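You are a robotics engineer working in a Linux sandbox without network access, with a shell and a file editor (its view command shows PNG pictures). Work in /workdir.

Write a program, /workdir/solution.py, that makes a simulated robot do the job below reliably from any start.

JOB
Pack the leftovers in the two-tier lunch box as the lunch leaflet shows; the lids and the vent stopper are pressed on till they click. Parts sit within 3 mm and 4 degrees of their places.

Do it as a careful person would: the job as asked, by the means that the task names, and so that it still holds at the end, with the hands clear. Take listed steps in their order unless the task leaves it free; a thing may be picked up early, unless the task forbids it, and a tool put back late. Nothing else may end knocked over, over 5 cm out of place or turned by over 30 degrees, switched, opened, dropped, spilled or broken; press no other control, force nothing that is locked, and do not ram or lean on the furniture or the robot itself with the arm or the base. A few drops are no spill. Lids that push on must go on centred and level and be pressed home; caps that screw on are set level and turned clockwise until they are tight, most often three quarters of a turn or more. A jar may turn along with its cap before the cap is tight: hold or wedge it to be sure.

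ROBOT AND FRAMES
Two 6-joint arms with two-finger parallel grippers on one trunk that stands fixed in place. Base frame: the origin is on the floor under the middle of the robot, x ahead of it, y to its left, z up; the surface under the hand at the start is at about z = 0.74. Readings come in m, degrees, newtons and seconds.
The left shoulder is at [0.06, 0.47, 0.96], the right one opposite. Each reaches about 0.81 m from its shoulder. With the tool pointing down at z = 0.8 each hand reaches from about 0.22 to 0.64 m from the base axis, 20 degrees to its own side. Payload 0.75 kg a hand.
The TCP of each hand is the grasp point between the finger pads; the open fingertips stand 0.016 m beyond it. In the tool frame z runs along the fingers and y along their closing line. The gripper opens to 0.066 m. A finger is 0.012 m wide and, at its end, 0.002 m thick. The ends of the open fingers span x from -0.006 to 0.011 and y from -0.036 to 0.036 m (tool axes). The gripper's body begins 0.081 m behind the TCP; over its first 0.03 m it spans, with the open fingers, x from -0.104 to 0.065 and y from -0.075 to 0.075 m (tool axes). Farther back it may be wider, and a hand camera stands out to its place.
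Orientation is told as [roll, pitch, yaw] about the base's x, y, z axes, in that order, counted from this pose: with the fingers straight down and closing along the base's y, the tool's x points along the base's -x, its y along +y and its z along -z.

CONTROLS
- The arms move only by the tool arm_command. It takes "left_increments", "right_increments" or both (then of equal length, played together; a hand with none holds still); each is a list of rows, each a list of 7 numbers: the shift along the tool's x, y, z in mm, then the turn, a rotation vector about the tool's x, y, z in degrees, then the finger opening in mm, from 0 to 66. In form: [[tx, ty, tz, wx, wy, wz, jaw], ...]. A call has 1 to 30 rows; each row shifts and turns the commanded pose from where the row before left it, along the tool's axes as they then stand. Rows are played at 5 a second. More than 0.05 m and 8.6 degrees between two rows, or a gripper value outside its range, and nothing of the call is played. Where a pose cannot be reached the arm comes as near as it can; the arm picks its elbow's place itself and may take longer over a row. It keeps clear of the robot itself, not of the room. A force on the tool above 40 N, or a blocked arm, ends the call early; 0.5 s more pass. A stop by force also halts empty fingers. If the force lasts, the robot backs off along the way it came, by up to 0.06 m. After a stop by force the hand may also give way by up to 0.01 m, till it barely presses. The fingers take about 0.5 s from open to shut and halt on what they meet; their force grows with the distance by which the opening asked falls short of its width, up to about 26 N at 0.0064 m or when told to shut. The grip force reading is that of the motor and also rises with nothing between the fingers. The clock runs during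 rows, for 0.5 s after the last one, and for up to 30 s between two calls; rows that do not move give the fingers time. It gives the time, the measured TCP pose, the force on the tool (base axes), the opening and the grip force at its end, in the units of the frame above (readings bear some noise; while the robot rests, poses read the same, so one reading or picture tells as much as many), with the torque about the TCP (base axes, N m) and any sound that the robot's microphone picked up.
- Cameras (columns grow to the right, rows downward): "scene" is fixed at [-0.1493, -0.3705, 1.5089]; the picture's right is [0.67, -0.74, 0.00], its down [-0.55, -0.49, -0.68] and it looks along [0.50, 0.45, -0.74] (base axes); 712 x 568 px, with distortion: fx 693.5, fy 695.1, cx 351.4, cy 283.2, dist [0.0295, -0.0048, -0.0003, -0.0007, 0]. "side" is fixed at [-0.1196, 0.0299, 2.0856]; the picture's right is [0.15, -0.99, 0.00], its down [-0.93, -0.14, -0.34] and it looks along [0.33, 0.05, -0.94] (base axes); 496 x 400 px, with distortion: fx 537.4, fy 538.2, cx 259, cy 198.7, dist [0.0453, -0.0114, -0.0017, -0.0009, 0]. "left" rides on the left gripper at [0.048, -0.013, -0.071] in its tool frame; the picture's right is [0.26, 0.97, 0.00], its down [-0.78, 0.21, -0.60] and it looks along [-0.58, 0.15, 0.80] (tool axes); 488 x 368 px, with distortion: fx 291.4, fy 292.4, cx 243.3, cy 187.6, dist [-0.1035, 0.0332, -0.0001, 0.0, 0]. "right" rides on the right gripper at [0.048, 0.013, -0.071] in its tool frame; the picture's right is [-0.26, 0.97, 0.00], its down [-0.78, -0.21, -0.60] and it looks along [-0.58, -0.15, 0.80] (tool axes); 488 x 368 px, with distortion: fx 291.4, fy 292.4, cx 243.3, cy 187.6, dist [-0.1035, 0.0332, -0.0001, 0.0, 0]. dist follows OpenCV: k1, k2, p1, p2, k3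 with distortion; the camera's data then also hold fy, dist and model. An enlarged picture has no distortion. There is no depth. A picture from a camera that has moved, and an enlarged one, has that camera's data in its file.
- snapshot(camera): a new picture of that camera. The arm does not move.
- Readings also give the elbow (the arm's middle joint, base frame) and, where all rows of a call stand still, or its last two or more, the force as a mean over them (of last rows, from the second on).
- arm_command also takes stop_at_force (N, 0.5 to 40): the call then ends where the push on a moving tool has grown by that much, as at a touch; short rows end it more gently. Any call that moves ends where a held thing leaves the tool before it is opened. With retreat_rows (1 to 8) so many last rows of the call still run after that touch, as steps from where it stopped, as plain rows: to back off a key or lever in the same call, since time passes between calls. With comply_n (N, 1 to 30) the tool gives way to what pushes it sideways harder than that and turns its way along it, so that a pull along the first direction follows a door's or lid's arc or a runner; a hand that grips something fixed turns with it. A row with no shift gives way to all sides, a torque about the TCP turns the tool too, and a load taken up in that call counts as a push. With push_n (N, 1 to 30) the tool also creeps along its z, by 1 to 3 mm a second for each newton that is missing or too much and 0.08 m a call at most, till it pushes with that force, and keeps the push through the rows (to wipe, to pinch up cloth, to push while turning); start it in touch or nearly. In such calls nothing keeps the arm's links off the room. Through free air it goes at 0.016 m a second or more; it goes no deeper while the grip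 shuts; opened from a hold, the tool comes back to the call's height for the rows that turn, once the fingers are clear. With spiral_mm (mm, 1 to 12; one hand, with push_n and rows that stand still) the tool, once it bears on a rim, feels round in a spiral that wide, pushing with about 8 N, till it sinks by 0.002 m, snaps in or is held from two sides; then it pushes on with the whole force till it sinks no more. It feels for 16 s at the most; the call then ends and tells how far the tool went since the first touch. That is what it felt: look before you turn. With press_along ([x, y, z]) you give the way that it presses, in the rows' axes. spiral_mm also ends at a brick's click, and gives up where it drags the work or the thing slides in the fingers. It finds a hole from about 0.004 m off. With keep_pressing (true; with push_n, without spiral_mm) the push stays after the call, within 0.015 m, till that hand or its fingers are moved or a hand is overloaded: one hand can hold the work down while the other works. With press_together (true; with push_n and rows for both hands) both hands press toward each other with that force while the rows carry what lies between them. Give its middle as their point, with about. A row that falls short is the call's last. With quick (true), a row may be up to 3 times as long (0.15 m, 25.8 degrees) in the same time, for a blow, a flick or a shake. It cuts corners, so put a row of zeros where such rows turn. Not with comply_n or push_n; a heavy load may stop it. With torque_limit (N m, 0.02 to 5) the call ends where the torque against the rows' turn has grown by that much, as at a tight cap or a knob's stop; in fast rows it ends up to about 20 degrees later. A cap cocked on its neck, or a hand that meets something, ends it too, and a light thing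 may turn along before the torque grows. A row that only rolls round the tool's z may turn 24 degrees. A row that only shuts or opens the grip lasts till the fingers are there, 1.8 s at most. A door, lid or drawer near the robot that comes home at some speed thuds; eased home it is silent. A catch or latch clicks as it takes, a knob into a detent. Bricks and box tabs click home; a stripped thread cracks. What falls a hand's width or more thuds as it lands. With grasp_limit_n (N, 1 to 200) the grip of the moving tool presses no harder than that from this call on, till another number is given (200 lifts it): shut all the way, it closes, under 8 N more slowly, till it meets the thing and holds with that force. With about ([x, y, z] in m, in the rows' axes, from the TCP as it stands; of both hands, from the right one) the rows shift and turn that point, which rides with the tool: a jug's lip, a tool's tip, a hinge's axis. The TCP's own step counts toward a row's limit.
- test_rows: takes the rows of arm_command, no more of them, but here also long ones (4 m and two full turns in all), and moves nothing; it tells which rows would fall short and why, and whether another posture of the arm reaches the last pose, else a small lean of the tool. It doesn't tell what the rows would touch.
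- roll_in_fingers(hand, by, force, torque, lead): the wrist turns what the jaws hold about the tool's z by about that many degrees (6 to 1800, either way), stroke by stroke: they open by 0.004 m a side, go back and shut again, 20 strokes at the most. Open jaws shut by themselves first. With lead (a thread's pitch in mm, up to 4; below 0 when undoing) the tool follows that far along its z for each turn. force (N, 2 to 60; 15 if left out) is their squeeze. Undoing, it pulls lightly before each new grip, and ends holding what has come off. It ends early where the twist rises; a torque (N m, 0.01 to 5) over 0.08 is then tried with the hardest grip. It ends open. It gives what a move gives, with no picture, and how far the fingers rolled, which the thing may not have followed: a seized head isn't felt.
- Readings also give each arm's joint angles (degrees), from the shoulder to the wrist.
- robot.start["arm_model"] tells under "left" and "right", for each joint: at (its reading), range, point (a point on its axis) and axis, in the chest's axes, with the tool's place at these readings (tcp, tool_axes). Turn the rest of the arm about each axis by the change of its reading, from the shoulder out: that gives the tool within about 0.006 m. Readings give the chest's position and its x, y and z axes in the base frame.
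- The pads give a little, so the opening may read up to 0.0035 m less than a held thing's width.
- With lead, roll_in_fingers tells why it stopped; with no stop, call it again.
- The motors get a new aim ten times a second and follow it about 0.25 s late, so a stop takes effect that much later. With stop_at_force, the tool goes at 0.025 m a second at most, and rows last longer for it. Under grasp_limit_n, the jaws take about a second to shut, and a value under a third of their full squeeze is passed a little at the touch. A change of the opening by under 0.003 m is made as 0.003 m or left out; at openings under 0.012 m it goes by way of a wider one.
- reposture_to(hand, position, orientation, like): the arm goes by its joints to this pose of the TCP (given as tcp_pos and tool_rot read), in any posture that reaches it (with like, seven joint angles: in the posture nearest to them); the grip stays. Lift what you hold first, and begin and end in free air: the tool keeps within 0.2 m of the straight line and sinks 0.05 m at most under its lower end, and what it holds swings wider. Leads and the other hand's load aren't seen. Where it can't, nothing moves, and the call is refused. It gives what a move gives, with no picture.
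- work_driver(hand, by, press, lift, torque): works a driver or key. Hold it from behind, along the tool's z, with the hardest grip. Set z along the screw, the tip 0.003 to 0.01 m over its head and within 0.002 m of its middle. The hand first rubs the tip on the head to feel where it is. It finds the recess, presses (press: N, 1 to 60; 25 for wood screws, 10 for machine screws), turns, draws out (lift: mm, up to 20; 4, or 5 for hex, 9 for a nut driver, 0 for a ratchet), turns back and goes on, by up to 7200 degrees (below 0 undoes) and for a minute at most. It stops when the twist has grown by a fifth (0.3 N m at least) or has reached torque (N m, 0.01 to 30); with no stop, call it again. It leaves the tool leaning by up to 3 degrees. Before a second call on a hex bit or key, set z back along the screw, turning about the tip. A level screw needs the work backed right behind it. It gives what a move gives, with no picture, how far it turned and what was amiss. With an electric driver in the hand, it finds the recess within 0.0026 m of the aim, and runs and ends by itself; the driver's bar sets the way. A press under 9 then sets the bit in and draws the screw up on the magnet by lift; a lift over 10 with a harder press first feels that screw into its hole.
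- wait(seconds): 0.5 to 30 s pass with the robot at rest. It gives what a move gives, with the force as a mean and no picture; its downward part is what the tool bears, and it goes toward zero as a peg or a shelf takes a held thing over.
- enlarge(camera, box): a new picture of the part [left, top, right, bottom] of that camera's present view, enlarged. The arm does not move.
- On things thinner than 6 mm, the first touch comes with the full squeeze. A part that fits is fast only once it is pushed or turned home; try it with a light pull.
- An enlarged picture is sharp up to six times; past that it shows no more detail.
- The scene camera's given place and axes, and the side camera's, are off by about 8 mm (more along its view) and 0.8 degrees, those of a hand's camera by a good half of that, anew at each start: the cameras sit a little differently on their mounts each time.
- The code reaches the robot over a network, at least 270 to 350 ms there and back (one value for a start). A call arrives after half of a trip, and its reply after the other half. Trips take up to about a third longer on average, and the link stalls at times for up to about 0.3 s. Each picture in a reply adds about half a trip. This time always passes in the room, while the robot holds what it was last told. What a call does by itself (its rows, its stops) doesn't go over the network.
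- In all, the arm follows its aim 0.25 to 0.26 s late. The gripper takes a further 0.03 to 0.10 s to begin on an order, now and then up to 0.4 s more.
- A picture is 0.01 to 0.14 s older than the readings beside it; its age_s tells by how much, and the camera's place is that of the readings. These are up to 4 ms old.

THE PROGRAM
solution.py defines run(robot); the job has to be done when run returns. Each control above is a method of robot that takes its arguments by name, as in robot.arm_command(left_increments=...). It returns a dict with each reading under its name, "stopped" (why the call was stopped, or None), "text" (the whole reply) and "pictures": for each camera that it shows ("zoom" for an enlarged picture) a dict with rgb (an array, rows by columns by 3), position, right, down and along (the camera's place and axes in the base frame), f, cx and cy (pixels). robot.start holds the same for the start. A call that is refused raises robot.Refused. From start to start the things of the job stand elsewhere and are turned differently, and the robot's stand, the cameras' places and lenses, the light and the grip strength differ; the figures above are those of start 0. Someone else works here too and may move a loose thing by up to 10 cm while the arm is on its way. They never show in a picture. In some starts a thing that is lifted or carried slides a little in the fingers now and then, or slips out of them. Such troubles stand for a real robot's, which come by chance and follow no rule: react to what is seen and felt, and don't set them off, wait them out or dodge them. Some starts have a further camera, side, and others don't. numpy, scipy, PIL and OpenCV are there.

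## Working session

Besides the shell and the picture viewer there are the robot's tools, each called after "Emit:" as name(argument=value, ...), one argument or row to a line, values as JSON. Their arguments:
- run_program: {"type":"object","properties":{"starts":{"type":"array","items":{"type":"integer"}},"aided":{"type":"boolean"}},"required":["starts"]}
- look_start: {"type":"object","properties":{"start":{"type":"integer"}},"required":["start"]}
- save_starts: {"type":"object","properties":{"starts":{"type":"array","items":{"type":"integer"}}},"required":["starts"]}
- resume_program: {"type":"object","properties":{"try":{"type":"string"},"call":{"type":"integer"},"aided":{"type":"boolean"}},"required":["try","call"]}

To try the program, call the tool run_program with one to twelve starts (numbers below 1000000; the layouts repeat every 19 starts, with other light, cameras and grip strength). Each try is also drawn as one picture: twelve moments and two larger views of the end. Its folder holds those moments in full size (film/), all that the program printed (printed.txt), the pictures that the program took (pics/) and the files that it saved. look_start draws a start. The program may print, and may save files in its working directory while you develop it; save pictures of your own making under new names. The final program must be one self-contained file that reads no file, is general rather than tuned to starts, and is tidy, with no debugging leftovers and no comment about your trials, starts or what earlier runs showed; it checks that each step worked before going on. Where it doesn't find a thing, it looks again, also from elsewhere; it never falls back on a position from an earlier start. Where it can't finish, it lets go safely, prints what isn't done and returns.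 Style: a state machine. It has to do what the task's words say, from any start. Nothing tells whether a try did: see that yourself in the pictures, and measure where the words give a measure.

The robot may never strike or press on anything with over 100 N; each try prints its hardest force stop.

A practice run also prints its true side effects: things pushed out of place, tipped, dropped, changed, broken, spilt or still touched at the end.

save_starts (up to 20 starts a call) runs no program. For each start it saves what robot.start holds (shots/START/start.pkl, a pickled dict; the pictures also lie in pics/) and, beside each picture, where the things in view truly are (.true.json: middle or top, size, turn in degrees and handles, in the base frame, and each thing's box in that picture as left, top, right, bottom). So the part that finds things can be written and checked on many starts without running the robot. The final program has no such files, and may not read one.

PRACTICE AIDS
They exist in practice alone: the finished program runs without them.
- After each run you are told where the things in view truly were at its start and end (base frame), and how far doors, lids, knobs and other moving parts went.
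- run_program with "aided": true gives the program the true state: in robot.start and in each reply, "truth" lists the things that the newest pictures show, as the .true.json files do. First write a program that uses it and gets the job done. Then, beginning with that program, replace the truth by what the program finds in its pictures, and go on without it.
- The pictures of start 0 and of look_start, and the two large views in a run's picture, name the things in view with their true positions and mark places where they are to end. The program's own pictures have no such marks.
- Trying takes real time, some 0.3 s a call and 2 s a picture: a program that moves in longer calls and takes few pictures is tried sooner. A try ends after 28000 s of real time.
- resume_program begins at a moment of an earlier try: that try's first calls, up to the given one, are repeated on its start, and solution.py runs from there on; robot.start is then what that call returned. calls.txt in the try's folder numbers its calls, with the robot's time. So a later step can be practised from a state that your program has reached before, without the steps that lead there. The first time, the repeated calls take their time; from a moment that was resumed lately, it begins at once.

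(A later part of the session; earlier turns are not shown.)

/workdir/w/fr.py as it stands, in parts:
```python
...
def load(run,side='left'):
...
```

```bash
cd /workdir && cat src/10_geometry.py src/20_arm.py
```

```text
"""Packs the two-tier lunch box in the order of the lunch leaflet."""
from functools import cached_property

import cv2
import numpy as np
from scipy import ndimage
from scipy.spatial.transform import Rotation

MM = 0.001
DEG = np.pi / 180
TABLE_Z = 0.74
UP = np.array([0.0, 0.0, 1.0])
TOOL_DOWN = np.diag([-1.0, 1.0, -1.0])


# ---------------------------------------------------------------- geometry

def turn(rotvec):
    return cv2.Rodrigues(np.asarray(rotvec, float))[0]


def rotvec_of(rotation):
    return Rotation.from_matrix(rotation).as_rotvec()


def pose(position=(0, 0, 0), rotation=None):
    out = np.eye(4)
    out[:3, 3] = position
    if rotation is not None:
        out[:3, :3] = rotation
    return out


def flat_pose(x, y, z, yaw=0.0):
    return pose((x, y, z), turn(UP * yaw))


def small_pose(twist):
    return pose(twist[:3], turn(twist[3:6]))


def inverse(a):
    return pose(-a[:3, :3].T @ a[:3, 3], a[:3, :3].T)


def apply(a, points):
    return np.asarray(points) @ a[:3, :3].T + a[:3, 3]


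def shifted(a, offset):
    return pose(a[:3, 3] + offset, a[:3, :3])


def raised(a, height):
    return shifted(a, UP * height)


def blend(a, b, share):
    spin = rotvec_of(b[:3, :3] @ a[:3, :3].T)
    return pose(a[:3, 3] + share * (b[:3, 3] - a[:3, 3]), turn(spin * share) @ a[:3, :3])


def difference(a, b):
    """Shift and turn, in base axes, that lead from pose a to pose b."""
    return np.r_[b[:3, 3] - a[:3, 3], rotvec_of(b[:3, :3] @ a[:3, :3].T)]


def yaw_of(a):
    return np.arctan2(a[1, 0], a[0, 0])


def tilt_of(a):
    return np.arccos(min(1.0, abs(a[2, 2])))


def wrap(angle, period=2 * np.pi):
    return (angle + period / 2) % period - period / 2


def nearest_rotation(matrix):
    u, _, vt = np.linalg.svd(matrix)
    return u @ vt


def norm(vector):
    return float(np.linalg.norm(vector))


def tool_rotation(yaw=0.0, pitch=0.0, roll=0.0):
    """Fingers down, leaned by roll and pitch, then turned about the vertical."""
    return Rotation.from_euler("xyz", [roll, pitch, yaw]).as_matrix() @ TOOL_DOWN


def angles_of(rotation):
    return Rotation.from_matrix(rotation @ TOOL_DOWN).as_euler("xyz", degrees=True)


# ---------------------------------------------------------------- arms

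class Interrupted(Exception):
    """A move ended before its last row."""


class OutOfReach(Exception):
    """The arm cannot follow a line."""


class Arm:
    """One arm: its kinematics, the errors of its readings and the play of its joints.

    Poses are true poses in the base frame, that is, corrected by the calibration.
    """

    JOINTS = [0, 1, 3, 4, 5, 6]
    LINK_MASSES = (0.8, 0.3, 0.4, 0.15, 0.6)
    LEVERS = np.array([0.5, 0.5, 0.35, 0.2, 0.2, 0.06])
    # A joint rests at its command less the sag, give or take the play. Both grow with its load (per N m).
    SAG = np.radians([[0.0, -1.39, -0.34, 0.0, 0.0, 0.0], [0.0, -0.175, -0.11, -0.5, -0.5, 0.0]])
    PLAY = np.radians([[0.12, 1.12, 0.46, 0.16, 0.27, 0.16], [0.0, 0.095, 0.06, 0.0, 0.0, 0.0]])
    # Spread of the calibration: joint zeros, sag per N m, camera shift, camera turn.
    ERROR_SPREAD = np.r_[[2.5 * DEG] * 6, 0.15 * DEG, 0.2 * DEG, 1.0 * DEG, 1.0 * DEG,
                         3 * MM, 3 * MM, 8 * MM, [0.5 * DEG] * 3]

    def __init__(self, robot, side):
        self.robot, self.side = robot, side
        start = robot.start
        model = start["arm_model"][side]
        chest = np.array(start["chest position"])
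        self.zero = np.radians(model["at"])[self.JOINTS]
        self.limits = np.radians(model["range"])[self.JOINTS]
        self.points = np.array(model["point"])[self.JOINTS] + chest
        axes = np.array(model["axis"])[self.JOINTS]
        self.axes = axes / np.linalg.norm(axes, axis=1)[:, None]
        self.home = pose(np.array(model["tcp"]) + chest, nearest_rotation(np.array(model["tool_axes"]).T))
        self.shoulder = self.points[1]
        self.error, self.expected, self.spread = np.zeros(16), np.zeros(16), self.ERROR_SPREAD.copy()
        # What each joint has lately needed beyond its usual lead, moving down (row 0) and up (row 1).
        self.trim = np.zeros((2, 6))
        self.jaw = 66.0
        self.balance = np.ones(3, np.float32)
        self.take(start)
        self.mount = inverse(self.read) @ camera_pose(start["pictures"][side])
        self.command = self.read

    # -- kinematics

    def chain(self, q):
        """Tool pose, and a point and the direction of each joint's axis."""
        frame = np.eye(4)
        points, axes = np.empty((6, 3)), np.empty((6, 3))
        for i in range(6):
            points[i] = apply(frame, self.points[i])
            axes[i] = frame[:3, :3] @ self.axes[i]
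            spin = turn(self.axes[i] * (q[i] - self.zero[i]))
            frame = frame @ pose(self.points[i] - spin @ self.points[i], spin)
        return frame @ self.home, points, axes

    def jacobian(self, q):
        tool, points, axes = self.chain(q)
        return tool, np.vstack([np.cross(axes, tool[:3, 3] - points).T, axes.T])

    def solve(self, target, seed):
        """Joint angles near seed for a tool pose, or None where there are none."""
        q = np.array(seed, float)
        for _ in range(40):
            tool, jacobian = self.jacobian(q)
            miss = difference(tool, target)
            if np.abs(miss).max() < 1e-6:
                return q
            step = np.linalg.solve(jacobian.T @ jacobian + 1e-7 * np.eye(6), jacobian.T @ miss)
            q += step * min(1.0, 0.4 / np.abs(step).max())
        return None

    def gravity(self, q):
        """Torque of the arm's weight on the shoulder, elbow, forearm and wrist."""
        tool, points, axes = self.chain(q)
        centres = np.vstack([(points[1:5] + points[2:6]) / 2, apply(tool, (-0.01, 0, -0.11))])
        weights = -9.81 * np.outer(self.LINK_MASSES, UP)
        torque = [np.cross(centres[j - 1:] - points[j], weights[j - 1:]).sum(0) @ axes[j] for j in range(1, 5)]
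        return np.array(torque) - (7.0, 3.3, 0.0, 0.0)

    @staticmethod
    def joint_error(error, gravity):
        return error[:6] + np.r_[0.0, error[6:10] * gravity, 0.0]

    def true_tool(self, q):
        return self.chain(q + self.joint_error(self.error, self.gravity(q)))[0]

    def true_camera(self, q, gravity, error):
        return self.chain(q + self.joint_error(error, gravity))[0] @ self.mount @ small_pose(error[10:])

    def camera_levers(self, q, gravity):
        """How the camera shifts and turns with each part of the calibration."""
        camera, points, axes = self.chain(q + self.joint_error(self.error, gravity))
        camera = camera @ self.mount @ small_pose(self.error[10:])
        joints = np.vstack([np.cross(axes, camera[:3, 3] - points).T, axes.T])
        return np.hstack([joints, joints[:, 1:5] * gravity, np.kron(np.eye(2), camera[:3, :3])])

    def joints_for(self, target, seed):
        """Readings at which the tool truly has the pose target, or None."""
        q = self.solve(target, seed)
        return None if q is None else q - self.joint_error(self.error, self.gravity(q))

    def take(self, reply):
        side = self.side
        self.read = pose(reply[side + "_tcp_pos"], tool_rotation(*np.radians(reply[side + "_tool_rot"])[::-1]))
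        angles = np.radians(reply[side + "_joint angles"])[self.JOINTS]
        solved = self.solve(self.read, angles)
        self.q = solved if solved is not None and np.abs(solved - angles).max() < 2 * DEG else angles
        self.gap = reply[side + "_finger_gap"]
        self.force = np.array(reply[side + "_ft_force"])
        self.text = reply["text"]

    @property
    def tool(self):
        return self.true_tool(self.q)

    # -- moving

    def play(self, commands, **options):
        """Plays a list of commanded poses, one row each."""
        for first in range(0, len(commands), 30):
            rows = []
            for command in commands[first:first + 30]:
                step = inverse(self.command) @ command
                shift, spin = np.round(step[:3, 3] / MM, 1), np.round(rotvec_of(step[:3, :3]) / DEG, 2)
                rows.append([*shift.tolist(), *spin.tolist(), self.jaw])
                self.command = self.command @ pose(shift * MM, turn(spin * DEG))
            reply = self.robot.arm_command(**{self.side + "_increments": rows}, **options)
            self.take(reply)
            if reply["stopped"]:
                raise Interrupted(reply["stopped"])

    def aim_for(self, q, sense=np.zeros(6)):
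        """Commanded joints that take the arm to q, each joint coming up (1), down (-1) or resting (0)."""
        load = np.r_[0.0, self.gravity(q), 0.0]
        sag, play = self.SAG[0] + self.SAG[1] * load, self.PLAY[0] + self.PLAY[1] * load
        return q + sag + sense * play + np.select([sense < 0, sense > 0], self.trim, self.trim.mean(0))

    def follow(self, path, still=0.15 * MM, **options):
        """Moves through joint readings, leading each joint across its play, and slackens at the end."""
        before, aims = self.q, []
        sense = np.zeros(6)
        for q in path:
            moving = np.abs(q - before) * self.LEVERS > still
            sense = np.where(moving, np.sign(q - before), sense)
            before = np.where(moving, q, before)
            aims.append(self.aim_for(q, sense))
        aims += [aims[-1], aims[-1], self.aim_for(path[-1])]
        commands, last = [], self.command
        for aim in aims:
            command = self.chain(aim)[0]
            gap = difference(last, command)
            parts = int(max(norm(gap[:3]) / 0.048, norm(gap[3:]) / (8.3 * DEG))) + 1
            commands += [blend(last, command, (i + 1) / parts) for i in range(parts)]
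            last = command
        self.play(commands, **options)
        led = np.array([sense < 0, sense > 0])
        self.trim = np.clip(self.trim + 0.4 * led * (path[-1] - self.q), -0.35 * DEG, 0.35 * DEG)

    def within_limits(self, q):
        return bool(np.all((q > self.limits[:, 0] + 3 * DEG) & (q < self.limits[:, 1] - 3 * DEG)))

    def stretch(self, start, target, q, step):
        """Joint readings along a straight line, or None where the arm cannot follow it."""
        gap = difference(start, target)
        count = int(max(norm(gap[:3]) / step, norm(gap[3:]) / (7.5 * DEG))) + 1
        path = []
        for share in np.arange(1, count + 1) / count:
            q = self.joints_for(blend(start, target, share), q)
            if q is None or not self.within_limits(q):
                return None
            path.append(q)
        return path

    def line(self, targets, step):
        """Joint readings through targets; turns the long way round where the wrist needs it."""
        path, here = [self.q], self.tool
        for target in targets:
            part = self.stretch(here, target, path[-1], step)
            if part is None:
                middle = blend(here, target, 0.5)
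                middle[:3, :3] = turn(UP * np.pi) @ middle[:3, :3]
                first = self.stretch(here, middle, path[-1], step)
                second = first and self.stretch(middle, target, first[-1], step)
                if not second:
                    raise OutOfReach()
                part = first + second
            path += part
            here = target
        if norm((path[-1] - path[-2]) * self.LEVERS) > 8 * MM:
            path.insert(-1, 0.25 * path[-2] + 0.75 * path[-1])
        return path[1:]

    def move(self, *targets, step=30 * MM, **options):
        self.trim *= 0.6
        self.follow(self.line(targets, step), **options)

    def settle(self, target, tolerance=0.6 * MM, tries=5):
        """Corrects what friction has left of the error; returns the rest of it."""
        goal = self.joints_for(target, self.q)
        for attempt in range(tries + 1):
            miss = difference(self.tool, target)
            size = max(norm(miss[:2]), 0.7 * abs(miss[2]), 0.06 * norm(miss[3:]))
            if size < tolerance * (1 + 0.15 * attempt) or attempt == tries:
                return size
            self.follow([goal], still=0.6 * tolerance)

    def reposture(self, target):
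        """Moves by the joints; this also makes the commanded pose known again."""
        q = self.joints_for(target, self.q)
        command = self.chain(self.aim_for(q))[0]
        position, angles = np.round(command[:3, 3], 4), np.round(angles_of(command[:3, :3]), 1)
        self.take(self.robot.reposture_to(hand=self.side, position=position.tolist(), orientation=angles.tolist(),
                                          like=np.insert(q / DEG, 2, 0.0).tolist()))
        self.command = pose(position, tool_rotation(*np.radians(angles)[::-1]))

    def fingers(self, opening, rows=2, **options):
        self.jaw = round(float(np.clip(opening / MM, 0, 66)), 1)
        self.play([self.command] * rows, **options)


def camera_pose(picture):
    axes = np.column_stack([picture["right"], picture["down"], picture["along"]])
    return pose(picture["position"], nearest_rotation(axes))
```

```bash
cd /workdir && cat src/30_shapes.py src/40_vision.py
```

```text
# ---------------------------------------------------------------- the things of the job

def rings(*profile, count=32):
    """Points of a round body from (radius, height) pairs in mm."""
    angles = np.arange(count) * 2 * np.pi / count
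    return MM * np.vstack([np.c_[r * np.cos(angles), r * np.sin(angles), np.full(count, z)] for r, z in profile])


def block(length, width, bottom, top, corner=0.5):
    """Points of an upright block with rounded corners, from sizes in mm."""
    arcs = rings((1000, 0), (1000, 0), count=16) @ turn(UP * np.pi / 16).T
    points = arcs * corner + np.sign(arcs) * (length / 2 - corner, width / 2 - corner, 0)
    points[:, 2] = np.repeat((bottom, top), 16)
    return points * MM


def ball(radius, height, count=9):
    angles = np.linspace(-80, 80, count) * DEG
    return rings(*zip(radius * np.cos(angles), height / 2 * (1 + np.sin(angles))))


class Kind:
    """Look and size of one kind of thing. Its frame stands on the middle of its underside."""

    def __init__(self, name, colour, parts, period=None, roughness=0.1):
        self.name, self.colour = name, colour
        self.parts = parts if isinstance(parts, list) else [parts]  # convex bodies
        self.points = points = np.vstack(self.parts)
        self.period = period  # turn after which it looks the same; None if it is round
        self.roughness = roughness * MM  # how far its outline strays from the model
        self.size = np.r_[2 * np.abs(points[:, :2]).max(0), points[:, 2].max()]
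        self.height = self.size[2]


LOWER_TIER = Kind("lower tier", "teal", block(196, 130, 0, 54, 7), np.pi)
UPPER_TIER = Kind("upper tier", "cream", block(196, 130, 6, 54, 7), np.pi)
BOX_LID = Kind("lid", "teal", block(196, 130, 6, 9, 2), np.pi)
DIVIDER = Kind("divider", "orange", block(123, 4, 0, 36, 1), np.pi)
CHICKEN = Kind("chicken piece", "roast", rings((15, 0), (20, 6), (19, 14), (12, 21)) * (1.75, 1, 1), 2 * np.pi, 0.9)
SPINACH = Kind("spinach clump", "green", rings((13, 0), (16, 5), (15, 11), (9, 16)), roughness=0.8)
RICE = Kind("rice ball", "rice", rings((16, 0), (21, 8), (21, 20), (16, 29), (8, 32)), roughness=0.8)
POT = Kind("sauce pot", "sauce", rings((18, 23), (18, 26)))
POT_LID = Kind("pot lid", "pink", rings((22.5, 0), (22.5, 9)))
CUP = Kind("fluted cup", "yellow", rings((17.5, 0), (24, 23)))
PLUM = Kind("plum", "purple", ball(15.5, 30))
TRAY = Kind("tray", "plain", block(320, 290, 0, 8, 14), np.pi, 1.0)
LEAFLET = Kind("leaflet", "plain", [np.array([(0.297 * np.sin(30 * DEG) * up, y, 0.297 * np.cos(30 * DEG) * up + 0.003)
                                              for up in (0, 1) for y in (-0.21, 0.21)]),
                                    block(190, 420, 0, 3) + (0.095, 0, 0)], 2 * np.pi, 1.0)
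STOPPER = Kind("vent stopper", "orange", rings((10, 0), (10, 13)))


def finger(gap, sign, lengths=(0, 38)):
    """Corners of a finger in the tool frame, at some lengths (mm) behind its tip."""
    return MM * np.array([(x, sign * (gap / 2 / MM + y), 16 - h) for h in lengths
                          for x in (-1.0 - 0.325 * h, 9.3 + 0.206 * h) for y in (0.083 * h - 0.15, 0.1 + 0.424 * h)])


def carriage(gap, sign):
    return MM * np.array([(x, sign * (gap / 2 / MM + y), z) for x in (0, 26) for y in (6, 36) for z in (-34, -50)])


class Thing:
    def __init__(self, kind, where):
        self.kind, self.pose = kind, where


# ---------------------------------------------------------------- seeing

# For each colour, the ranges of hue (degrees), saturation and brightness: score 0, 1, 1, 0 at the four marks.
ANY = (-999, -998, 998, 999)
COLOURS = {
    "teal": ((140, 160, 200, 215), (0.12, 0.35, 2, 3), (0.03, 0.08, 2, 3)),
    "cream": ((34, 39, 90, 120), (0.03, 0.08, 0.28, 0.42), (0.25, 0.4, 2, 3)),
    "orange": ((5, 14, 28, 35), (0.48, 0.62, 2, 3), (0.1, 0.2, 2, 3)),
    "roast": ((5, 18, 39, 44), (0.3, 0.66, 2, 3), (0.05, 0.12, 2, 3)),
    "green": ((45, 58, 120, 150), (0.05, 0.2, 2, 3), (0.02, 0.06, 0.55, 0.8)),
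    "rice": ((28, 36, 65, 90), (0.035, 0.1, 0.28, 0.42), (0.12, 0.25, 2, 3)),
    "sauce": ((38, 43, 65, 80), (0.2, 0.42, 2, 3), (0.25, 0.45, 2, 3)),
    "yellow": ((36, 43, 62, 75), (0.45, 0.62, 2, 3), (0.08, 0.15, 2, 3)),
    "pink": ((-55, -40, -8, 2), (0.25, 0.45, 2, 3), (0.15, 0.3, 2, 3)),
    "purple": ((-70, -45, 0, 14), (0.12, 0.28, 2, 3), (0.02, 0.06, 0.5, 0.7)),
    "plain": (ANY, (-2, -1, 0.15, 0.36), (0.12, 0.25, 2, 3)),
    "black": (ANY, ANY, (-2, -1, 0.15, 0.45)),
}


def sample(image, pixels, outside=0.0):
    pixels = np.asarray(pixels, np.float32)
    return cv2.remap(image, pixels[..., 0], pixels[..., 1], cv2.INTER_LINEAR, borderValue=outside)


def white_balance(pictures):
    """Gains that make the commonest near-grey of the pictures neutral."""
    pixels = np.vstack([picture["rgb"][::2, ::2].reshape(-1, 3) for picture in pictures]).astype(float)
    pixels = np.log(pixels[(pixels.max(1) < 245) & (pixels.min(1) > 60)])
    edges = np.arange(-0.18, 0.181, 0.006)
    counts = np.histogram2d(pixels[:, 0] - pixels[:, 1], pixels[:, 2] - pixels[:, 1], (edges, edges))[0]
    red, blue = np.unravel_index(ndimage.gaussian_filter(counts, 2).argmax(), counts.shape)
    return np.exp(-np.array([edges[red] + 0.003, 0.0, edges[blue] + 0.003])).astype(np.float32)


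class View:
    """A picture of a hand camera, with the arm's readings at the time."""

    def __init__(self, arm, picture):
        self.arm, self.gap = arm, arm.gap
        self.rgb = cv2.GaussianBlur(picture["rgb"].astype(np.float32) / 255, (0, 0), 0.7)
        self.focus, self.middle = picture["f"], np.array([picture["cx"], picture["cy"]])
        self.q = arm.solve(camera_pose(picture) @ inverse(arm.mount), arm.q)
        self.load = arm.gravity(self.q)
        self.jitter = np.zeros(6)
        self.scores, self.known = {}, (None, None)
        self.hidden = np.zeros(self.rgb.shape[:2], np.float32)

    def hide_fingers(self):
        mount = inverse(self.arm.mount @ small_pose(self.arm.error[10:]))
        for sign in (1, -1):
            for part in (finger(self.gap, sign, (0, 70)), carriage(self.gap, sign)):
                self.cover(self.pixels(apply(mount, part)), 2)

    def cover(self, pixels, margin):
        hull = cv2.convexHull(np.clip(pixels, -9000, 9000).round().astype(np.int32))
        cv2.fillConvexPoly(self.hidden, hull, 1.0)
        cv2.polylines(self.hidden, [hull], True, 1.0, 2 * margin)

    @property
    def camera(self):
        key = self.arm.error.tobytes() + self.jitter.tobytes()
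        if key != self.known[0]:
            self.known = key, displaced(self.arm.true_camera(self.q, self.load, self.arm.error), self.jitter)
        return self.known[1]

    def pixels(self, local):
        return self.middle + self.focus * local[..., :2] / np.maximum(local[..., 2:], 1e-3)

    def project(self, points):
        return self.pixels(apply(inverse(self.camera), points))

    @cached_property
    def hsv(self):
        # A channel that is nearly clipped says little about the cast, and bright colours come out paler.
        gains = 1 + (self.arm.balance - 1) * np.clip((1 - self.rgb) / 0.15, 0, 1)
        hue, saturation, value = cv2.split(cv2.cvtColor(self.rgb * gains, cv2.COLOR_RGB2HSV))
        return (hue + 90) % 360 - 90, saturation / (1.55 - 0.8 * value), value

    def score(self, colour):
        if colour not in self.scores:
            parts = [np.interp(channel, marks, (0, 1, 1, 0)) for channel, marks in zip(self.hsv, COLOURS[colour])]
            self.scores[colour] = np.prod(parts, 0).astype(np.float32)
        return self.scores[colour]


def outline(view, parts, where, spacing=4.0):
    """Model points along the outline of some convex bodies in a view, with their pixels and outward normals."""
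    hulls, found = [], [np.empty((0, 8))]
    for points in parts:
        local = apply(inverse(view.camera) @ where, points)
        if local[:, 2].min() < 0.015:
            continue
        pixels = view.pixels(local)
        hull = cv2.convexHull(pixels.astype(np.float32), returnPoints=False).ravel()
        following = np.roll(hull, -1)
        sides = pixels[following] - pixels[hull]
        lengths = np.linalg.norm(sides, axis=1) + 1e-9
        normals = sides[:, ::-1] * (1, -1) / lengths[:, None]
        ends = np.cumsum(lengths)
        count = int(np.clip(ends[-1] / spacing, 24, 300))
        marks = (np.arange(count) + 0.5) * ends[-1] / count
        side = np.searchsorted(ends, marks)
        share = (1 - (ends[side] - marks) / lengths[side])[:, None]
        model = points[hull[side]] * (1 - share) + points[following[side]] * share
        found.append(np.c_[model, view.project(apply(where, model)), normals[side], np.full(count, len(hulls))])
        hulls.append((normals, (normals * pixels[hull]).sum(1)))
    found = np.vstack(found)
    for index, (normals, offsets) in enumerate(hulls):
        found = found[(found[:, 7] == index) | ((found[:, 3:5] @ normals.T - offsets).max(1) > 1.5)]
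    return found[:, :3], found[:, 3:5], found[:, 5:7]


class Sighting:
    """The edges of one thing in one view, sought within reach pixels of where it is expected."""

    def __init__(self, view, thing, reach):
        self.view, self.thing, self.swell = view, thing, 0.0
        points, pixels, normals = outline(view, thing.kind.parts, thing.pose)
        width = int(max(4, reach))
        steps = np.arange(-2 * reach - width, 2 * reach + width + 1) / 2
        lines = pixels[:, None] + steps[:, None] * normals[:, None]
        self.seen, self.visible = 0.0, 0
        self.points, self.normals, self.offsets = points[:0], normals[:0], np.empty(0)
        if not len(points):
            return
        hidden = sample(view.hidden, lines, 1.0) > 0.1
        profile = sample(view.score(thing.kind.colour), lines)
        sums = np.cumsum(profile, 1)
        drop = (2 * sums[:, width:-width] - sums[:, :-2 * width] - sums[:, 2 * width:]) / width
        drop[ndimage.maximum_filter1d(hidden, 7, 1)[:, width:-width]] = 0
        best = width + (drop * np.exp(-0.5 * (steps[width:-width] / reach) ** 2)).argmax(1)
        rows = np.arange(len(points))
        strength = drop[rows, best - width]
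        # The colours tell which edge it is; the steepest change of the picture tells just where it lies.
        slope = np.linalg.norm(np.gradient(sample(view.rgb, lines), axis=1), axis=2)
        near = slope ** 4 * np.exp(-0.5 * ((steps - steps[best, None] - 0.25) / 1.0) ** 2) + 1e-20
        shift = (near * steps).sum(1) / near.sum(1)
        visible = ~hidden[:, len(steps) // 2 - 3:len(steps) // 2 + 4].any(1)
        good = visible & (strength > 0.25)
        self.seen, self.visible = visible.mean(), visible.sum()
        self.points, self.normals = points[good], normals[good]
        self.offsets = (pixels[good] * normals[good]).sum(1) + shift[good]

    def misses(self):
        """Distance of each edge from the outline in pixels, the edge's place, and its pixels per metre there."""
        view = self.view
        world = apply(self.thing.pose, self.points)
        local = apply(inverse(view.camera), world)
        slant = (local[:, :2] * self.normals).sum(1) / local[:, 2]
        gradient = (np.c_[self.normals, -slant] * (view.focus / local[:, 2:])) @ view.camera[:3, :3].T
        return (view.pixels(local) * self.normals).sum(1) - self.offsets + self.swell, world, gradient

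    def noise(self, gradient, blur=1.0):
        return np.hypot(0.5 * blur, self.thing.kind.roughness * np.linalg.norm(gradient, axis=1).mean())

    def agreeing(self):
        """How many of the visible places on the outline have their edge close by."""
        if not len(self.points):
            return 0
        miss, _, gradient = self.misses()
        noise = self.noise(gradient)
        return int((np.abs(miss - self.swell + np.clip(self.swell, -2 * noise, 2 * noise)) < 2.5 * noise).sum())


def displaced(a, twist):
    """Pose a, shifted and turned about its own origin along the base axes."""
    return pose(a[:3, 3] + twist[:3], turn(twist[3:]) @ a[:3, :3])


JITTER = np.r_[[0.3 * MM] * 3, [0.06 * DEG] * 3]


def adjust(sightings, priors, arms=(), blur=1.0, rounds=3):
    """Moves things, and the calibration of the given arms, till the outlines lie on the edges.

    priors gives for each thing that may move its expected pose and the spread about it.
    """
    sightings = [s for s in sightings if len(s.points) > 3]
    views = [view for view in dict.fromkeys(s.view for s in sightings) if view.arm in arms]
    columns, size = {}, 0
    for group, width in ((priors, 6), (arms, 16), (views, 6), (sightings, 1)):
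        for member in group:
            columns[member] = np.arange(size, size + width)
            size += width
    for _ in range(rounds):
        spread, offset = np.ones(size), np.zeros(size)
        for thing, (expected, leeway) in priors.items():
            spread[columns[thing]], offset[columns[thing]] = leeway, difference(expected, thing.pose)
        for arm in arms:
            spread[columns[arm]], offset[columns[arm]] = arm.spread, arm.error - arm.expected
        for view in views:
            spread[columns[view]], offset[columns[view]] = JITTER, view.jitter
        levers = {view: view.arm.camera_levers(view.q, view.load) for view in views}
        normal, pull = np.zeros((size, size)), np.zeros(size)
        for s in sightings:
            miss, world, gradient = s.misses()
            noise = s.noise(gradient, blur)
            spread[columns[s]], offset[columns[s]] = noise, s.swell
            parts, used = [np.ones((len(miss), 1))], [s]
            if s.thing in priors:
                parts.append(np.c_[gradient, np.cross(world - s.thing.pose[:3, 3], gradient)])
                used.append(s.thing)
            if s.view in levers:
                moved = -np.c_[gradient, np.cross(world - s.view.camera[:3, 3], gradient)]
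                parts += [moved, moved @ levers[s.view]]
                used += [s.view, s.view.arm]
            jacobian, index = np.hstack(parts), np.concatenate([columns[member] for member in used])
            # Neighbouring edges err alike, so a long outline counts for less than its length.
            weight = min(1.0, 3 / np.sqrt(len(miss))) / (noise ** 2 + 0.5 * miss ** 2)
            normal[np.ix_(index, index)] += jacobian.T @ (jacobian * weight[:, None])
            pull[index] += jacobian.T @ (weight * miss)
        spread = np.maximum(spread, 1e-9)
        step = -spread * np.linalg.solve(normal * np.outer(spread, spread) + np.eye(size),
                                         pull * spread + offset / spread)
        for thing in priors:
            thing.pose = displaced(thing.pose, step[columns[thing]])
        for arm in arms:
            arm.error = arm.error + step[columns[arm]]
        for view in views:
            view.jitter += step[columns[view]]
        for s in sightings:
            s.swell += step[columns[s]][0]


def leeway(shift, height=0.0, yaw=0.0, tilt=0.0):
    """Spread of a pose from mm and degrees."""
    return np.r_[shift * MM, shift * MM, height * MM, tilt * DEG, tilt * DEG, yaw * DEG]


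def fit(thing, views, spread, reaches=(12, 6, 3, 3)):
    """Draws a thing onto its edges; returns the share of its visible outline that fits, and how much is visible."""
    priors = {thing: (thing.pose, spread)}
    for reach in reaches:
        sightings = [Sighting(view, thing, reach) for view in views]
        adjust(sightings, priors, blur=max(1.0, reach / 3), rounds=2)
    visible = sum(s.visible for s in sightings)
    return sum(s.agreeing() for s in sightings) / max(1, visible), sum(s.seen for s in sightings)


def patches(views, kind, rest, middle, radius):
    """Places near middle where the views show a patch of a kind's colour and shape, the clearest first."""
    points = apply(rest, kind.points)
    size = np.ptp(points[:, :2], axis=0)
    cell = float(np.clip(np.sqrt(size.prod()) / 16, 2 * MM, 10 * MM))
    half = int(norm(size) / 2 / cell) + 5
    ticks = np.arange(-int(radius / cell) - half, int(radius / cell) + half + 1) * cell
    wide = np.linalg.norm(points[:, :2], axis=1)
    level = points[wide > 0.97 * wide.max(), 2]
    grid = np.stack(np.meshgrid(middle[0] + ticks, middle[1] + ticks, middle[2] + (level.mean() + level.max()) / 2),
                    -1)[:, :, 0]
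    colour, weight = np.zeros((2, *grid.shape[:2]), np.float32)
    for view in views:
        ray = view.camera[:3, 3] - grid
        steep = np.clip(3 * (ray[..., 2] / np.linalg.norm(ray, axis=2) - 0.45), 0, 1).astype(np.float32)
        pixels = view.project(grid)
        clear = steep * (1 - sample(view.hidden, pixels, 1.0))
        colour += clear * sample(view.score(kind.colour), pixels)
        weight += clear
    known = (weight > 0.05).astype(np.float32)
    colour = known * colour / np.maximum(weight, 0.05)
    yaws = np.arange(0, np.pi, max(4 * DEG, 3 * cell / size.max())) if kind.period else np.zeros(1)
    responses = []
    for yaw in yaws:
        inner = np.zeros((2 * half + 1,) * 2, np.uint8)
        corners = (points @ turn(UP * yaw).T)[:, :2] / cell + half
        cv2.fillConvexPoly(inner, cv2.convexHull(corners.round().astype(np.int32)), 1)
        ring = cv2.dilate(inner, cv2.getStructuringElement(cv2.MORPH_ELLIPSE, (9, 9))) - inner
        means = []
        for mask in (inner, ring):
            kernel = (mask / mask.sum()).astype(np.float32)
            share = cv2.filter2D(known, -1, kernel)
            means.append((cv2.filter2D(colour, -1, kernel) / np.maximum(share, 0.01), share))
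        responses.append((means[0][0] - means[1][0]) * np.clip(2 * np.minimum(means[0][1], means[1][1]) - 0.2, 0, 1))
    response = np.max(responses, 0)
    peak = (response == ndimage.maximum_filter(response, int(max(size.min(), 25 * MM) / cell) | 1)) & (response > 0.15)
    peak &= np.linalg.norm(grid[..., :2] - middle[:2], axis=2) <= radius
    order = sorted(zip(*np.nonzero(peak)), key=lambda at: -response[at])
    return [flat_pose(*grid[at][:2], middle[2], yaws[np.argmax([r[at] for r in responses])]) @ rest for at in order]
```

```bash
cd /workdir && cat src/00* 2>/dev/null; cat src/50_survey.py dev/rec.py dev/e3.py w/data.py w/t1.py w/boot.py
```

```text
# ---------------------------------------------------------------- calibration

TABLE_MIDDLE = np.array([0.45, 0.1, TABLE_Z + 3 * MM])
TABLE_RADIUS = 0.68


def calibrate_mount(arm, pictures):
    """Finds how the camera sits on the hand from the outline of the open fingers."""
    view = View(arm, dict(pictures[-1], rgb=np.max([picture["rgb"] for picture in pictures], 0)))
    fingers = Thing(Kind("fingers", "black", [finger(arm.gap, 1), finger(arm.gap, -1)]), arm.true_tool(view.q))
    for reach in (24, 16, 8, 4, 3, 3):
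        sighting = Sighting(view, fingers, reach)
        fingers.pose = arm.true_tool(view.q)
        seat, mount = view.camera, arm.mount @ small_pose(arm.error[10:])
        for _ in range(3):
            miss, world, gradient = sighting.misses()
            levers = np.kron(np.eye(2), seat[:3, :3])
            jacobian = np.c_[-np.c_[gradient, np.cross(world - seat[:3, 3], gradient)] @ levers, np.ones(len(miss))]
            weight = 0.3 / ((max(3, reach) / 6) ** 2 + 0.5 * miss ** 2)
            firm = 1 / np.r_[arm.ERROR_SPREAD[10:], 0.3] ** 2
            step = -np.linalg.solve(jacobian.T @ (jacobian * weight[:, None]) + np.diag(firm),
                                    jacobian.T @ (weight * miss) + firm * np.r_[arm.error[10:], sighting.swell])
            arm.error = arm.error + np.r_[np.zeros(10), step[:6]]
            sighting.swell += step[6]
    arm.expected[10:] = arm.error[10:]
    arm.spread[10:] = leeway(0.2, 0.3, 0.15, 0.1)
    return sighting


def landmarks_in(view):
    """Sightings of the small things that cannot be mistaken, even with the camera's place in doubt."""
    found = []
    for kind in (POT_LID, PLUM, SPINACH, CUP):
        for where in patches([view], kind, np.eye(4), TABLE_MIDDLE, TABLE_RADIUS)[:3]:
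            thing = Thing(kind, where)
            quality, seen = fit(thing, [view], leeway(10, 10), (8, 4, 3))
            if quality > 0.7 and seen > 0.6 and abs(thing.pose[2, 3] - TABLE_MIDDLE[2]) < 35 * MM:
                found.append(Sighting(view, thing, 3))
    return found


def rough_calibration(views):
    """Calibrates the arms view by view, matching the landmarks of each with those seen before."""
    priors, sightings = {}, []
    for view in views:
        fresh = landmarks_in(view)
        for s in fresh:
            ray = s.thing.pose[:3, 3] - view.camera[:3, 3]
            s.thing.pose = shifted(s.thing.pose, ray * (TABLE_MIDDLE[2] - s.thing.pose[2, 3]) / ray[2])
        pairs = [(s, thing, (thing.pose - s.thing.pose)[:2, 3]) for s in fresh for thing in priors
                 if thing.kind is s.thing.kind and norm((thing.pose - s.thing.pose)[:2, 3]) < 55 * MM]
        votes = [[(s, thing) for s, thing, other in pairs if norm(other - shift) < 18 * MM]
                 for shift in sorted((pair[2] for pair in pairs), key=norm)]
        for s, thing in max(votes, key=len, default=[]):
            s.thing = thing
        for s in fresh:
            priors.setdefault(s.thing, (s.thing.pose, leeway(100, 2)))
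        sightings += fresh
        for blur in (20, 5, 1.5):
            adjust(sightings, priors, {s.view.arm for s in sightings}, blur, 2)
    return sightings
import pickle, time as _time
class Recorder:
    def __init__(s,robot):
        s._r=robot; s.start=robot.start; s.Refused=robot.Refused; s.log=[]; s.n=0; s.truth=robot.start.get('truth'); s.t0=_time.time()
    def __getattr__(s,name):
        def call(**k):
            r=getattr(s._r,name)(**k); s.n+=1
            if r.get('truth'): s.truth=r['truth']
            s.log.append((name,k,{a:b for a,b in r.items() if a!='pictures'},bool(r.get('pictures'))))
            return r
        return call
    def save(s): pickle.dump((s.start,s.log),open('log.pkl','wb'))
LOGF=open('dev.txt','w')
def dbg(*a):
    print(*a,file=LOGF,flush=True)
np.set_printoptions(precision=2,suppress=True,linewidth=220)
def run(robot):
    robot=Recorder(robot)
    try: exp(robot)
    finally: robot.save()
def exp(robot):
    A={s:Arm(robot,s) for s in ('left','right')}
    def P(x,y,z,yaw=0,pitch=0,roll=0): return pose((x,y,z),tool_rotation(yaw*DEG,pitch*DEG,roll*DEG))
    a=A['right']; rng=np.random.default_rng(1); a.reposture(P(.4,-.3,.95))
    for it in range(14):
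        v=P(rng.uniform(.25,.42),rng.uniform(-.25,-.02),.93,rng.uniform(-180,180),rng.uniform(-10,10),rng.uniform(-10,10))
        try:
            for name,t,st in (('far',v,30),('down',raised(v,-.04),8),('small',shifted(raised(v,-.04),rng.normal(size=3)*.002),8)):
                a.move(t,step=st*MM); d=difference(a.tool,t); n=robot.n; e=a.settle(t); dbg(name,d[:3]*1e3,d[3:]/DEG,'settle',robot.n-n,round(e*1e3,2))
            a.move(v)
        except OutOfReach: dbg('oor')
        except Interrupted as e: dbg('int',e); a.reposture(a.tool)
    a.jaw=0; T=P(.55,-.45,.80); a.move(raised(T,.1),T)
    def show(tag): d=difference(a.read,a.command); dbg(tag,a.read[:3,3]*1e3,angles_of(a.read[:3,:3]),'cmd-read',d[:3]*1e3,d[3:]/DEG,'F',a.force)
    c0=a.command
    try:
        for k in range(1,30):
            a.play([raised(c0,-.005*k)]*2); show(k)
            if a.force[2]>28 or a.force[2]<-28: break
    except Interrupted as e: dbg(e,a.text)
    a.play([blend(a.command,c0,k/10) for k in range(1,11)]); show('up'); a.reposture(T); show('rep')
    try: a.play([raised(a.command,-.004*k) for k in range(1,30)],stop_at_force=6)
    except Interrupted as e: dbg(e)
    dbg(a.text); show('stop'); z=a.tool
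    a.play([a.command]*2); show('still')
    a.play([raised(a.command,.005*k) for k in range(1,5)]); show('up20'); a.reposture(raised(z,.004)); show('rep')
    try: a.play([a.command]*15,push_n=20)
    except Interrupted as e: dbg(e)
    dbg(a.text); show('push')
    a.play([a.command]*2); show('still')
    a.play([raised(a.command,.005*k) for k in range(1,5)]); show('up20')
    a.play([raised(a.command,.01*k) for k in range(1,5)]); show('up60')
import sys,pickle,json,glob,os; sys.path.insert(0,'/workdir/w')
from lib import *
from plot import *
np.set_printoptions(precision=2,suppress=True,linewidth=220)
class R: pass
def pictures(run):
    """start, arms, list of (side, picture dict, reply, kwargs, call index)"""
    st,log=pickle.load(open(run+'/log.pkl','rb')); r=R(); r.start=st; arms={s:Arm(r,s) for s in('left','right')}
    files=[f for f in sorted(glob.glob(run+'/pics/*.png'),key=lambda f:int(os.path.basename(f).split('_')[0])) if not os.path.basename(f).startswith('000')]; out=[]; last=st; n=0
    for i,(name,k,rep,p) in enumerate(log):
        if 'left_tcp_pos' in rep: last=rep
        if p:
            f=files[n]; n+=1; j=json.load(open(f[:-3]+'json')); j['rgb']=cv2.imread(f)[:,:,::-1].copy(); j['file']=f; j['truth']=rep.get('truth'); out.append((k['camera'],j,last,k,i))
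    return st,arms,out
KN={'lower lunch box tier':LOWER_TIER,'upper lunch box tier':UPPER_TIER,'divider':DIVIDER,'leftover chicken piece':CHICKEN,'leftover spinach clump':SPINACH,'rice ball':RICE,'sauce pot':POT,'fluted cup':CUP,'small plum':PLUM}
def truth_things(tr):
    return [Thing(KN[t['name']],flat_pose(*t['centre'][:2],t['foot_top_z'][0],t['yaw']*DEG+(np.pi/2 if t['name']=='divider' else 0))) for t in tr if t['name'] in KN and not t['tilt']]
def views_of(run,full=True,mount=True):
    st,arms,P=pictures(run); V=[]
    for s,a in arms.items():
        pp=[p for p in P if p[0]==s and (not full or p[3].get('box')==[0,0,488,368])]
        if pp: a.balance=white_balance([p[1] for p in pp[:8]])
        if pp and mount: a.take(pp[5][2]); a.fs=calibrate_mount(a,[p[1] for p in pp[:6]])
        for _,j,rep,k,i in pp: a.take(rep); v=View(a,j); v.hide_fingers(); v.file=j['file']; v.truth=j['truth']; v.index=i; V.append(v)
    return st,arms,V
def draw(v,things,scale=1.0,sight=(),hid=True):
    im=(v.rgb[:,:,::-1]**.8*255).astype(np.uint8).copy()
    if hid: im[v.hidden>0]//=2; im[v.hidden>0,0]+=50
    im=cv2.resize(im,None,fx=scale,fy=scale,interpolation=cv2.INTER_CUBIC)
    for t in things:
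        for p in outline(v,t.kind.parts,t.pose)[1]:
            if abs(p).max()<2000: cv2.circle(im,tuple(int(round(x)) for x in ((p+.5)*scale-.5)*8),int(8*.9),(0,0,255),-1,cv2.LINE_AA,3)
    for s in sight:
        if s.view is v and len(s.points):
            px=v.project(apply(s.thing.pose,s.points)); e=px+s.normals*(s.offsets-(px*s.normals).sum(1))[:,None]
            for p in e: cv2.circle(im,tuple(int(round(x)) for x in ((p+.5)*scale-.5)*8),int(8*.7),(255,0,0),-1,cv2.LINE_AA,3)
    return im
from data import *
import time
ims=[]
for run in sys.argv[1:]:
    t0=time.time(); st,arms,V=views_of(run); cal=pickle.load(open(run+'/cal.pkl','rb'))
    for s,a in arms.items(): print(s,'mount',a.error[10:13]*1e3,a.error[13:]/DEG,a.fs.agreeing(),len(a.fs.points),round(a.fs.swell,2))
    S=rough_calibration([v for v in V if v.arm.side=='right']+[v for v in V if v.arm.side=='left']); print(run,time.time()-t0,[sum(s.view is v for s in S) for v in V])
    for s,a in arms.items(): print(s,a.error[:6]/DEG,cal[s][:6]/DEG)
    T=list({s.thing for s in S}); print([(t.kind.name,sum(s.thing is t for s in S),(t.pose[:3,3]*1e3).round().tolist()) for t in T if sum(s.thing is t for s in S)<3],len(T))
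    ims+=[draw(V[6],T,1,S),draw(V[9],T,1,S)]
grid(ims,4)
from data import *
import time
for run in sys.argv[1:]:
    st,arms,V=views_of(run); T=truth_things(st['truth']); t0=time.time()
    pri={t:(t.pose.copy(),np.r_[.4*MM,.4*MM,0,0,0,.4*DEG]) for t in T}
    for reach,kinds in ((30,(LOWER_TIER,PLUM,SPINACH,CUP,CHICKEN)),)*3+((15,(LOWER_TIER,PLUM,SPINACH,CUP,CHICKEN)),)*2+((6,None),(3,None),(3,None)):
        S=[Sighting(v,t,reach) for v in V for t in T if kinds is None or t.kind in kinds]; S=[s for s in S if s.seen>.3 and s.found>.4]
        adjust(S,pri,list(arms.values()),blur=reach/3)
    print(run,len(S),round(time.time()-t0,1))
    for a in arms.values(): print(a.side,a.error[:6]/DEG,a.error[6:10]/DEG,a.error[10:13]*1e3,a.error[13:]/DEG)
    print({k.name:(np.median(np.concatenate([abs(s.misses()[0]) for s in S if s.thing.kind is k]+[[0]])).round(2).item(),np.mean([s.swell for s in S if s.thing.kind is k]).round(2).item()) for k in KN.values()})
    print('jit',np.std([v.jitter for v in V],0)*np.r_[[1e3]*3,[1/DEG]*3])
    pickle.dump({s:a.error for s,a in arms.items()},open(run+'/cal.pkl','wb'))
    grid([draw(v,T,1,S) for v in V[:12]],4)
```

View /workdir/start0/pics/000_scene.png

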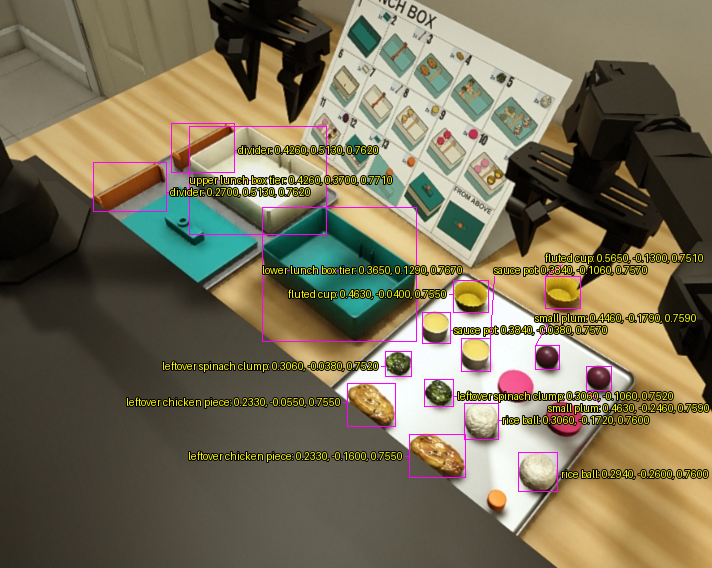

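```bash
cd /workdir && cat w/plot.py w/mos.py; ls runs/008_start2/pics | head -50; python3 -c "
import json;t=json.load(open('shots/0/pics/000_scene.true.json'));print(t if isinstance(t,dict) else t[:3])" | cut -c1-1500
```

```text
import cv2, numpy as np
COL=[(200,0,0),(0,140,0),(0,0,220),(0,150,200),(180,0,180),(150,150,0),(0,0,0),(120,120,120),(255,120,80),(80,200,120),(120,80,255),(40,90,140),(200,200,0)]
def panel(series,w=420,h=360,title='',lines=True,lim=None,r=2,names=None):
    im=np.full((h,w,3),255,np.uint8); al=np.vstack([np.c_[x,y] for x,y in series if len(x)]); lo,hi=(al.min(0),al.max(0)) if lim is None else map(np.array,lim); sp=(hi-lo)*1.08+1e-9; lo=lo-(sp-(hi-lo))/2
    P=lambda x,y:np.c_[(np.asarray(x)-lo[0])/sp[0]*w,h-(np.asarray(y)-lo[1])/sp[1]*h].astype(int)
    for ax in(0,1):
        st=10**np.floor(np.log10(sp[ax]/4)); st*=[1,2,5][np.searchsorted([2,5],sp[ax]/4/st)]
        for v in np.arange(np.ceil(lo[ax]/st),(lo[ax]+sp[ax])/st)*st:
            p=P([v],[v])[0]
            if ax==0: cv2.line(im,(p[0],0),(p[0],h),(225,)*3); cv2.putText(im,'%g'%round(v,6),(p[0],h-3),0,.35,(0,0,0))
            else: cv2.line(im,(0,p[1]),(w,p[1]),(225,)*3); cv2.putText(im,'%g'%round(v,6),(1,p[1]),0,.35,(0,0,0))
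    for k,(x,y) in enumerate(series):
        p=P(x,y); c=COL[k%len(COL)]
        if lines: cv2.polylines(im,[p.reshape(-1,1,2).astype(np.int32)],False,c,1,cv2.LINE_AA)
        for a in p: cv2.circle(im,tuple(int(v) for v in a),r,c,-1)
        if names: cv2.putText(im,names[k],(w-70,14+12*k),0,.4,c)
    cv2.putText(im,title,(40,14),0,.5,(0,0,0)); cv2.rectangle(im,(0,0),(w-1,h-1),(0,0,0)); return im
def grid(ims,cols,out='/workdir/w/a.png'):
    ims=list(ims); h=max(i.shape[0] for i in ims); w=max(i.shape[1] for i in ims); M=np.zeros((-(-len(ims)//cols)*h,cols*w,3),np.uint8)
    for k,i in enumerate(ims): M[k//cols*h:k//cols*h+i.shape[0],k%cols*w:k%cols*w+i.shape[1]]=i
    cv2.imwrite(out,M)
from data import *
def mosaic(V,z,x0,x1,y0,y1,res,mode='med'):
    X,Y=np.meshgrid(np.arange(x1,x0,-res),np.arange(y1,y0,-res),indexing='ij'); P=np.stack([X,Y,X*0+z],-1); L=[];W=[]
    for v in V:
        px=v.project(P); ok=(sample(cv2.dilate(v.hidden,np.ones((15,15))),px,1.)<.1)&(apply(inverse(v.camera),P)[...,2]>.03); d=v.camera[:3,3]-P
        L.append(sample(v.rgb,px)); W.append(ok*d[...,2]/np.linalg.norm(d,axis=-1)**1.3)
    k=np.argmax(W,0); im=np.take_along_axis(np.array(L),k[None,...,None],0)[0]*(np.max(W,0)>0)[...,None]; im=(im[...,::-1]**.8*255).astype(np.uint8).copy()
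    st=.05 if res>.0006 else .01
    for x in np.arange(np.ceil(x0/st),x1/st)*st:
        r=int((x1-x)/res); im[r,::4]=(0,0,255); cv2.putText(im,'%.2f'%x,(0,r),0,.35,(0,0,255))
    for y in np.arange(np.ceil(y0/st),y1/st)*st:
        c=min(int((y1-y)/res),im.shape[1]-1); im[::4,c]=(0,0,255); cv2.putText(im,'%.2f'%y,(c,10),0,.35,(0,0,255))
    return im
def loadcal(run):
    st,arms,V=views_of(run); cal=pickle.load(open(run+'/cal.pkl','rb'))
    for s in arms: arms[s].error=cal[s]
    return st,arms,V
if __name__=='__main__':
    grid([mosaic(loadcal(r)[2],.742,.12,.78,-.42,.66,.0012) for r in ('runs/008_start7','runs/008_start4','runs/008_start18','runs/008_start2')],2)
000_left.json
000_left.png
000_right.json
000_right.png
000_scene.json
000_scene.png
000_side.json
000_side.png
003_scene.json
003_scene.png
005_zoom.json
005_zoom.png
008_zoom.json
008_zoom.png
011_zoom.json
011_zoom.png
013_zoom.json
013_zoom.png
016_zoom.json
016_zoom.png
019_zoom.json
019_zoom.png
022_zoom.json
022_zoom.png
024_zoom.json
024_zoom.png
154_zoom.json
154_zoom.png
157_zoom.json
157_zoom.png
160_zoom.json
160_zoom.png
163_zoom.json
163_zoom.png
165_zoom.json
165_zoom.png
167_zoom.json
167_zoom.png
170_zoom.json
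170_zoom.png
172_zoom.json
172_zoom.png
176_zoom.json
176_zoom.png
323_zoom.json
323_zoom.png
325_zoom.json
325_zoom.png
{'time_s': 0.0, 'things': [{'name': 'lower lunch box tier', 'centre': [0.365, 0.129, 0.767], 'size': [0.196, 0.13, 0.054], 'yaw': -92.0, 'tilt': 0, 'foot_top_z': [0.74, 0.794], 'box': [262, 207, 416, 341]}, {'name': 'upper lunch box tier', 'centre': [0.426, 0.37, 0.771], 'size': [0.196, 0.13, 0.054], 'yaw': -90.0, 'tilt': 0, 'foot_top_z': [0.744, 0.798], 'box': [189, 126, 326, 234]}, {'name': 'divider', 'centre': [0.27, 0.513, 0.762], 'size': [0.02, 0.123, 0.036], 'yaw': -90.0, 'tilt': 0, 'foot_top_z': [0.744, 0.78], 'box': [93, 162, 166, 211]}, {'name': 'leftover chicken piece', 'centre': [0.233, -0.055, 0.755], 'size': [0.07, 0.04, 0.022], 'yaw': -95.0, 'tilt': 0, 'foot_top_z': [0.744, 0.766], 'box': [347, 383, 395, 426]}, {'name': 'leftover spinach clump', 'centre': [0.306, -0.038, 0.752], 'size': [0.033, 0.033, 0.016], 'yaw': -90.0, 'tilt': 0, 'foot_top_z': [0.744, 0.76], 'box': [385, 351, 411, 376]}, {'name': 'rice ball', 'centre': [0.306, -0.172, 0.76], 'size': [0.042, 0.042, 0.032], 'yaw': -90.0, 'tilt': 0, 'foot_top_z': [0.744, 0.776], 'box': [464, 403, 498, 439]}, {'name': 'sauce pot', 'centre': [0.384, -0.038, 0.757], 'size': [0.038, 0.038, 0.026], 'yaw': -90.0, 'tilt': 0, 'foot_top_z': [0.744, 0.77], 'box': [422, 312, 450, 343]}, {'name': 'fluted cup', 'centre': [0.463, -0.04, 0.755], 'size': [0.049, 0.047, 0.023], 'yaw': -90.0, 'tilt': 0, 'foot_top_z': [0.744, 0.767], 'box': [453, 280, 488, 312]}, {'name': 'small plum', 'centre': [0.446, -0.179, 0.759], 'size': [0
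```

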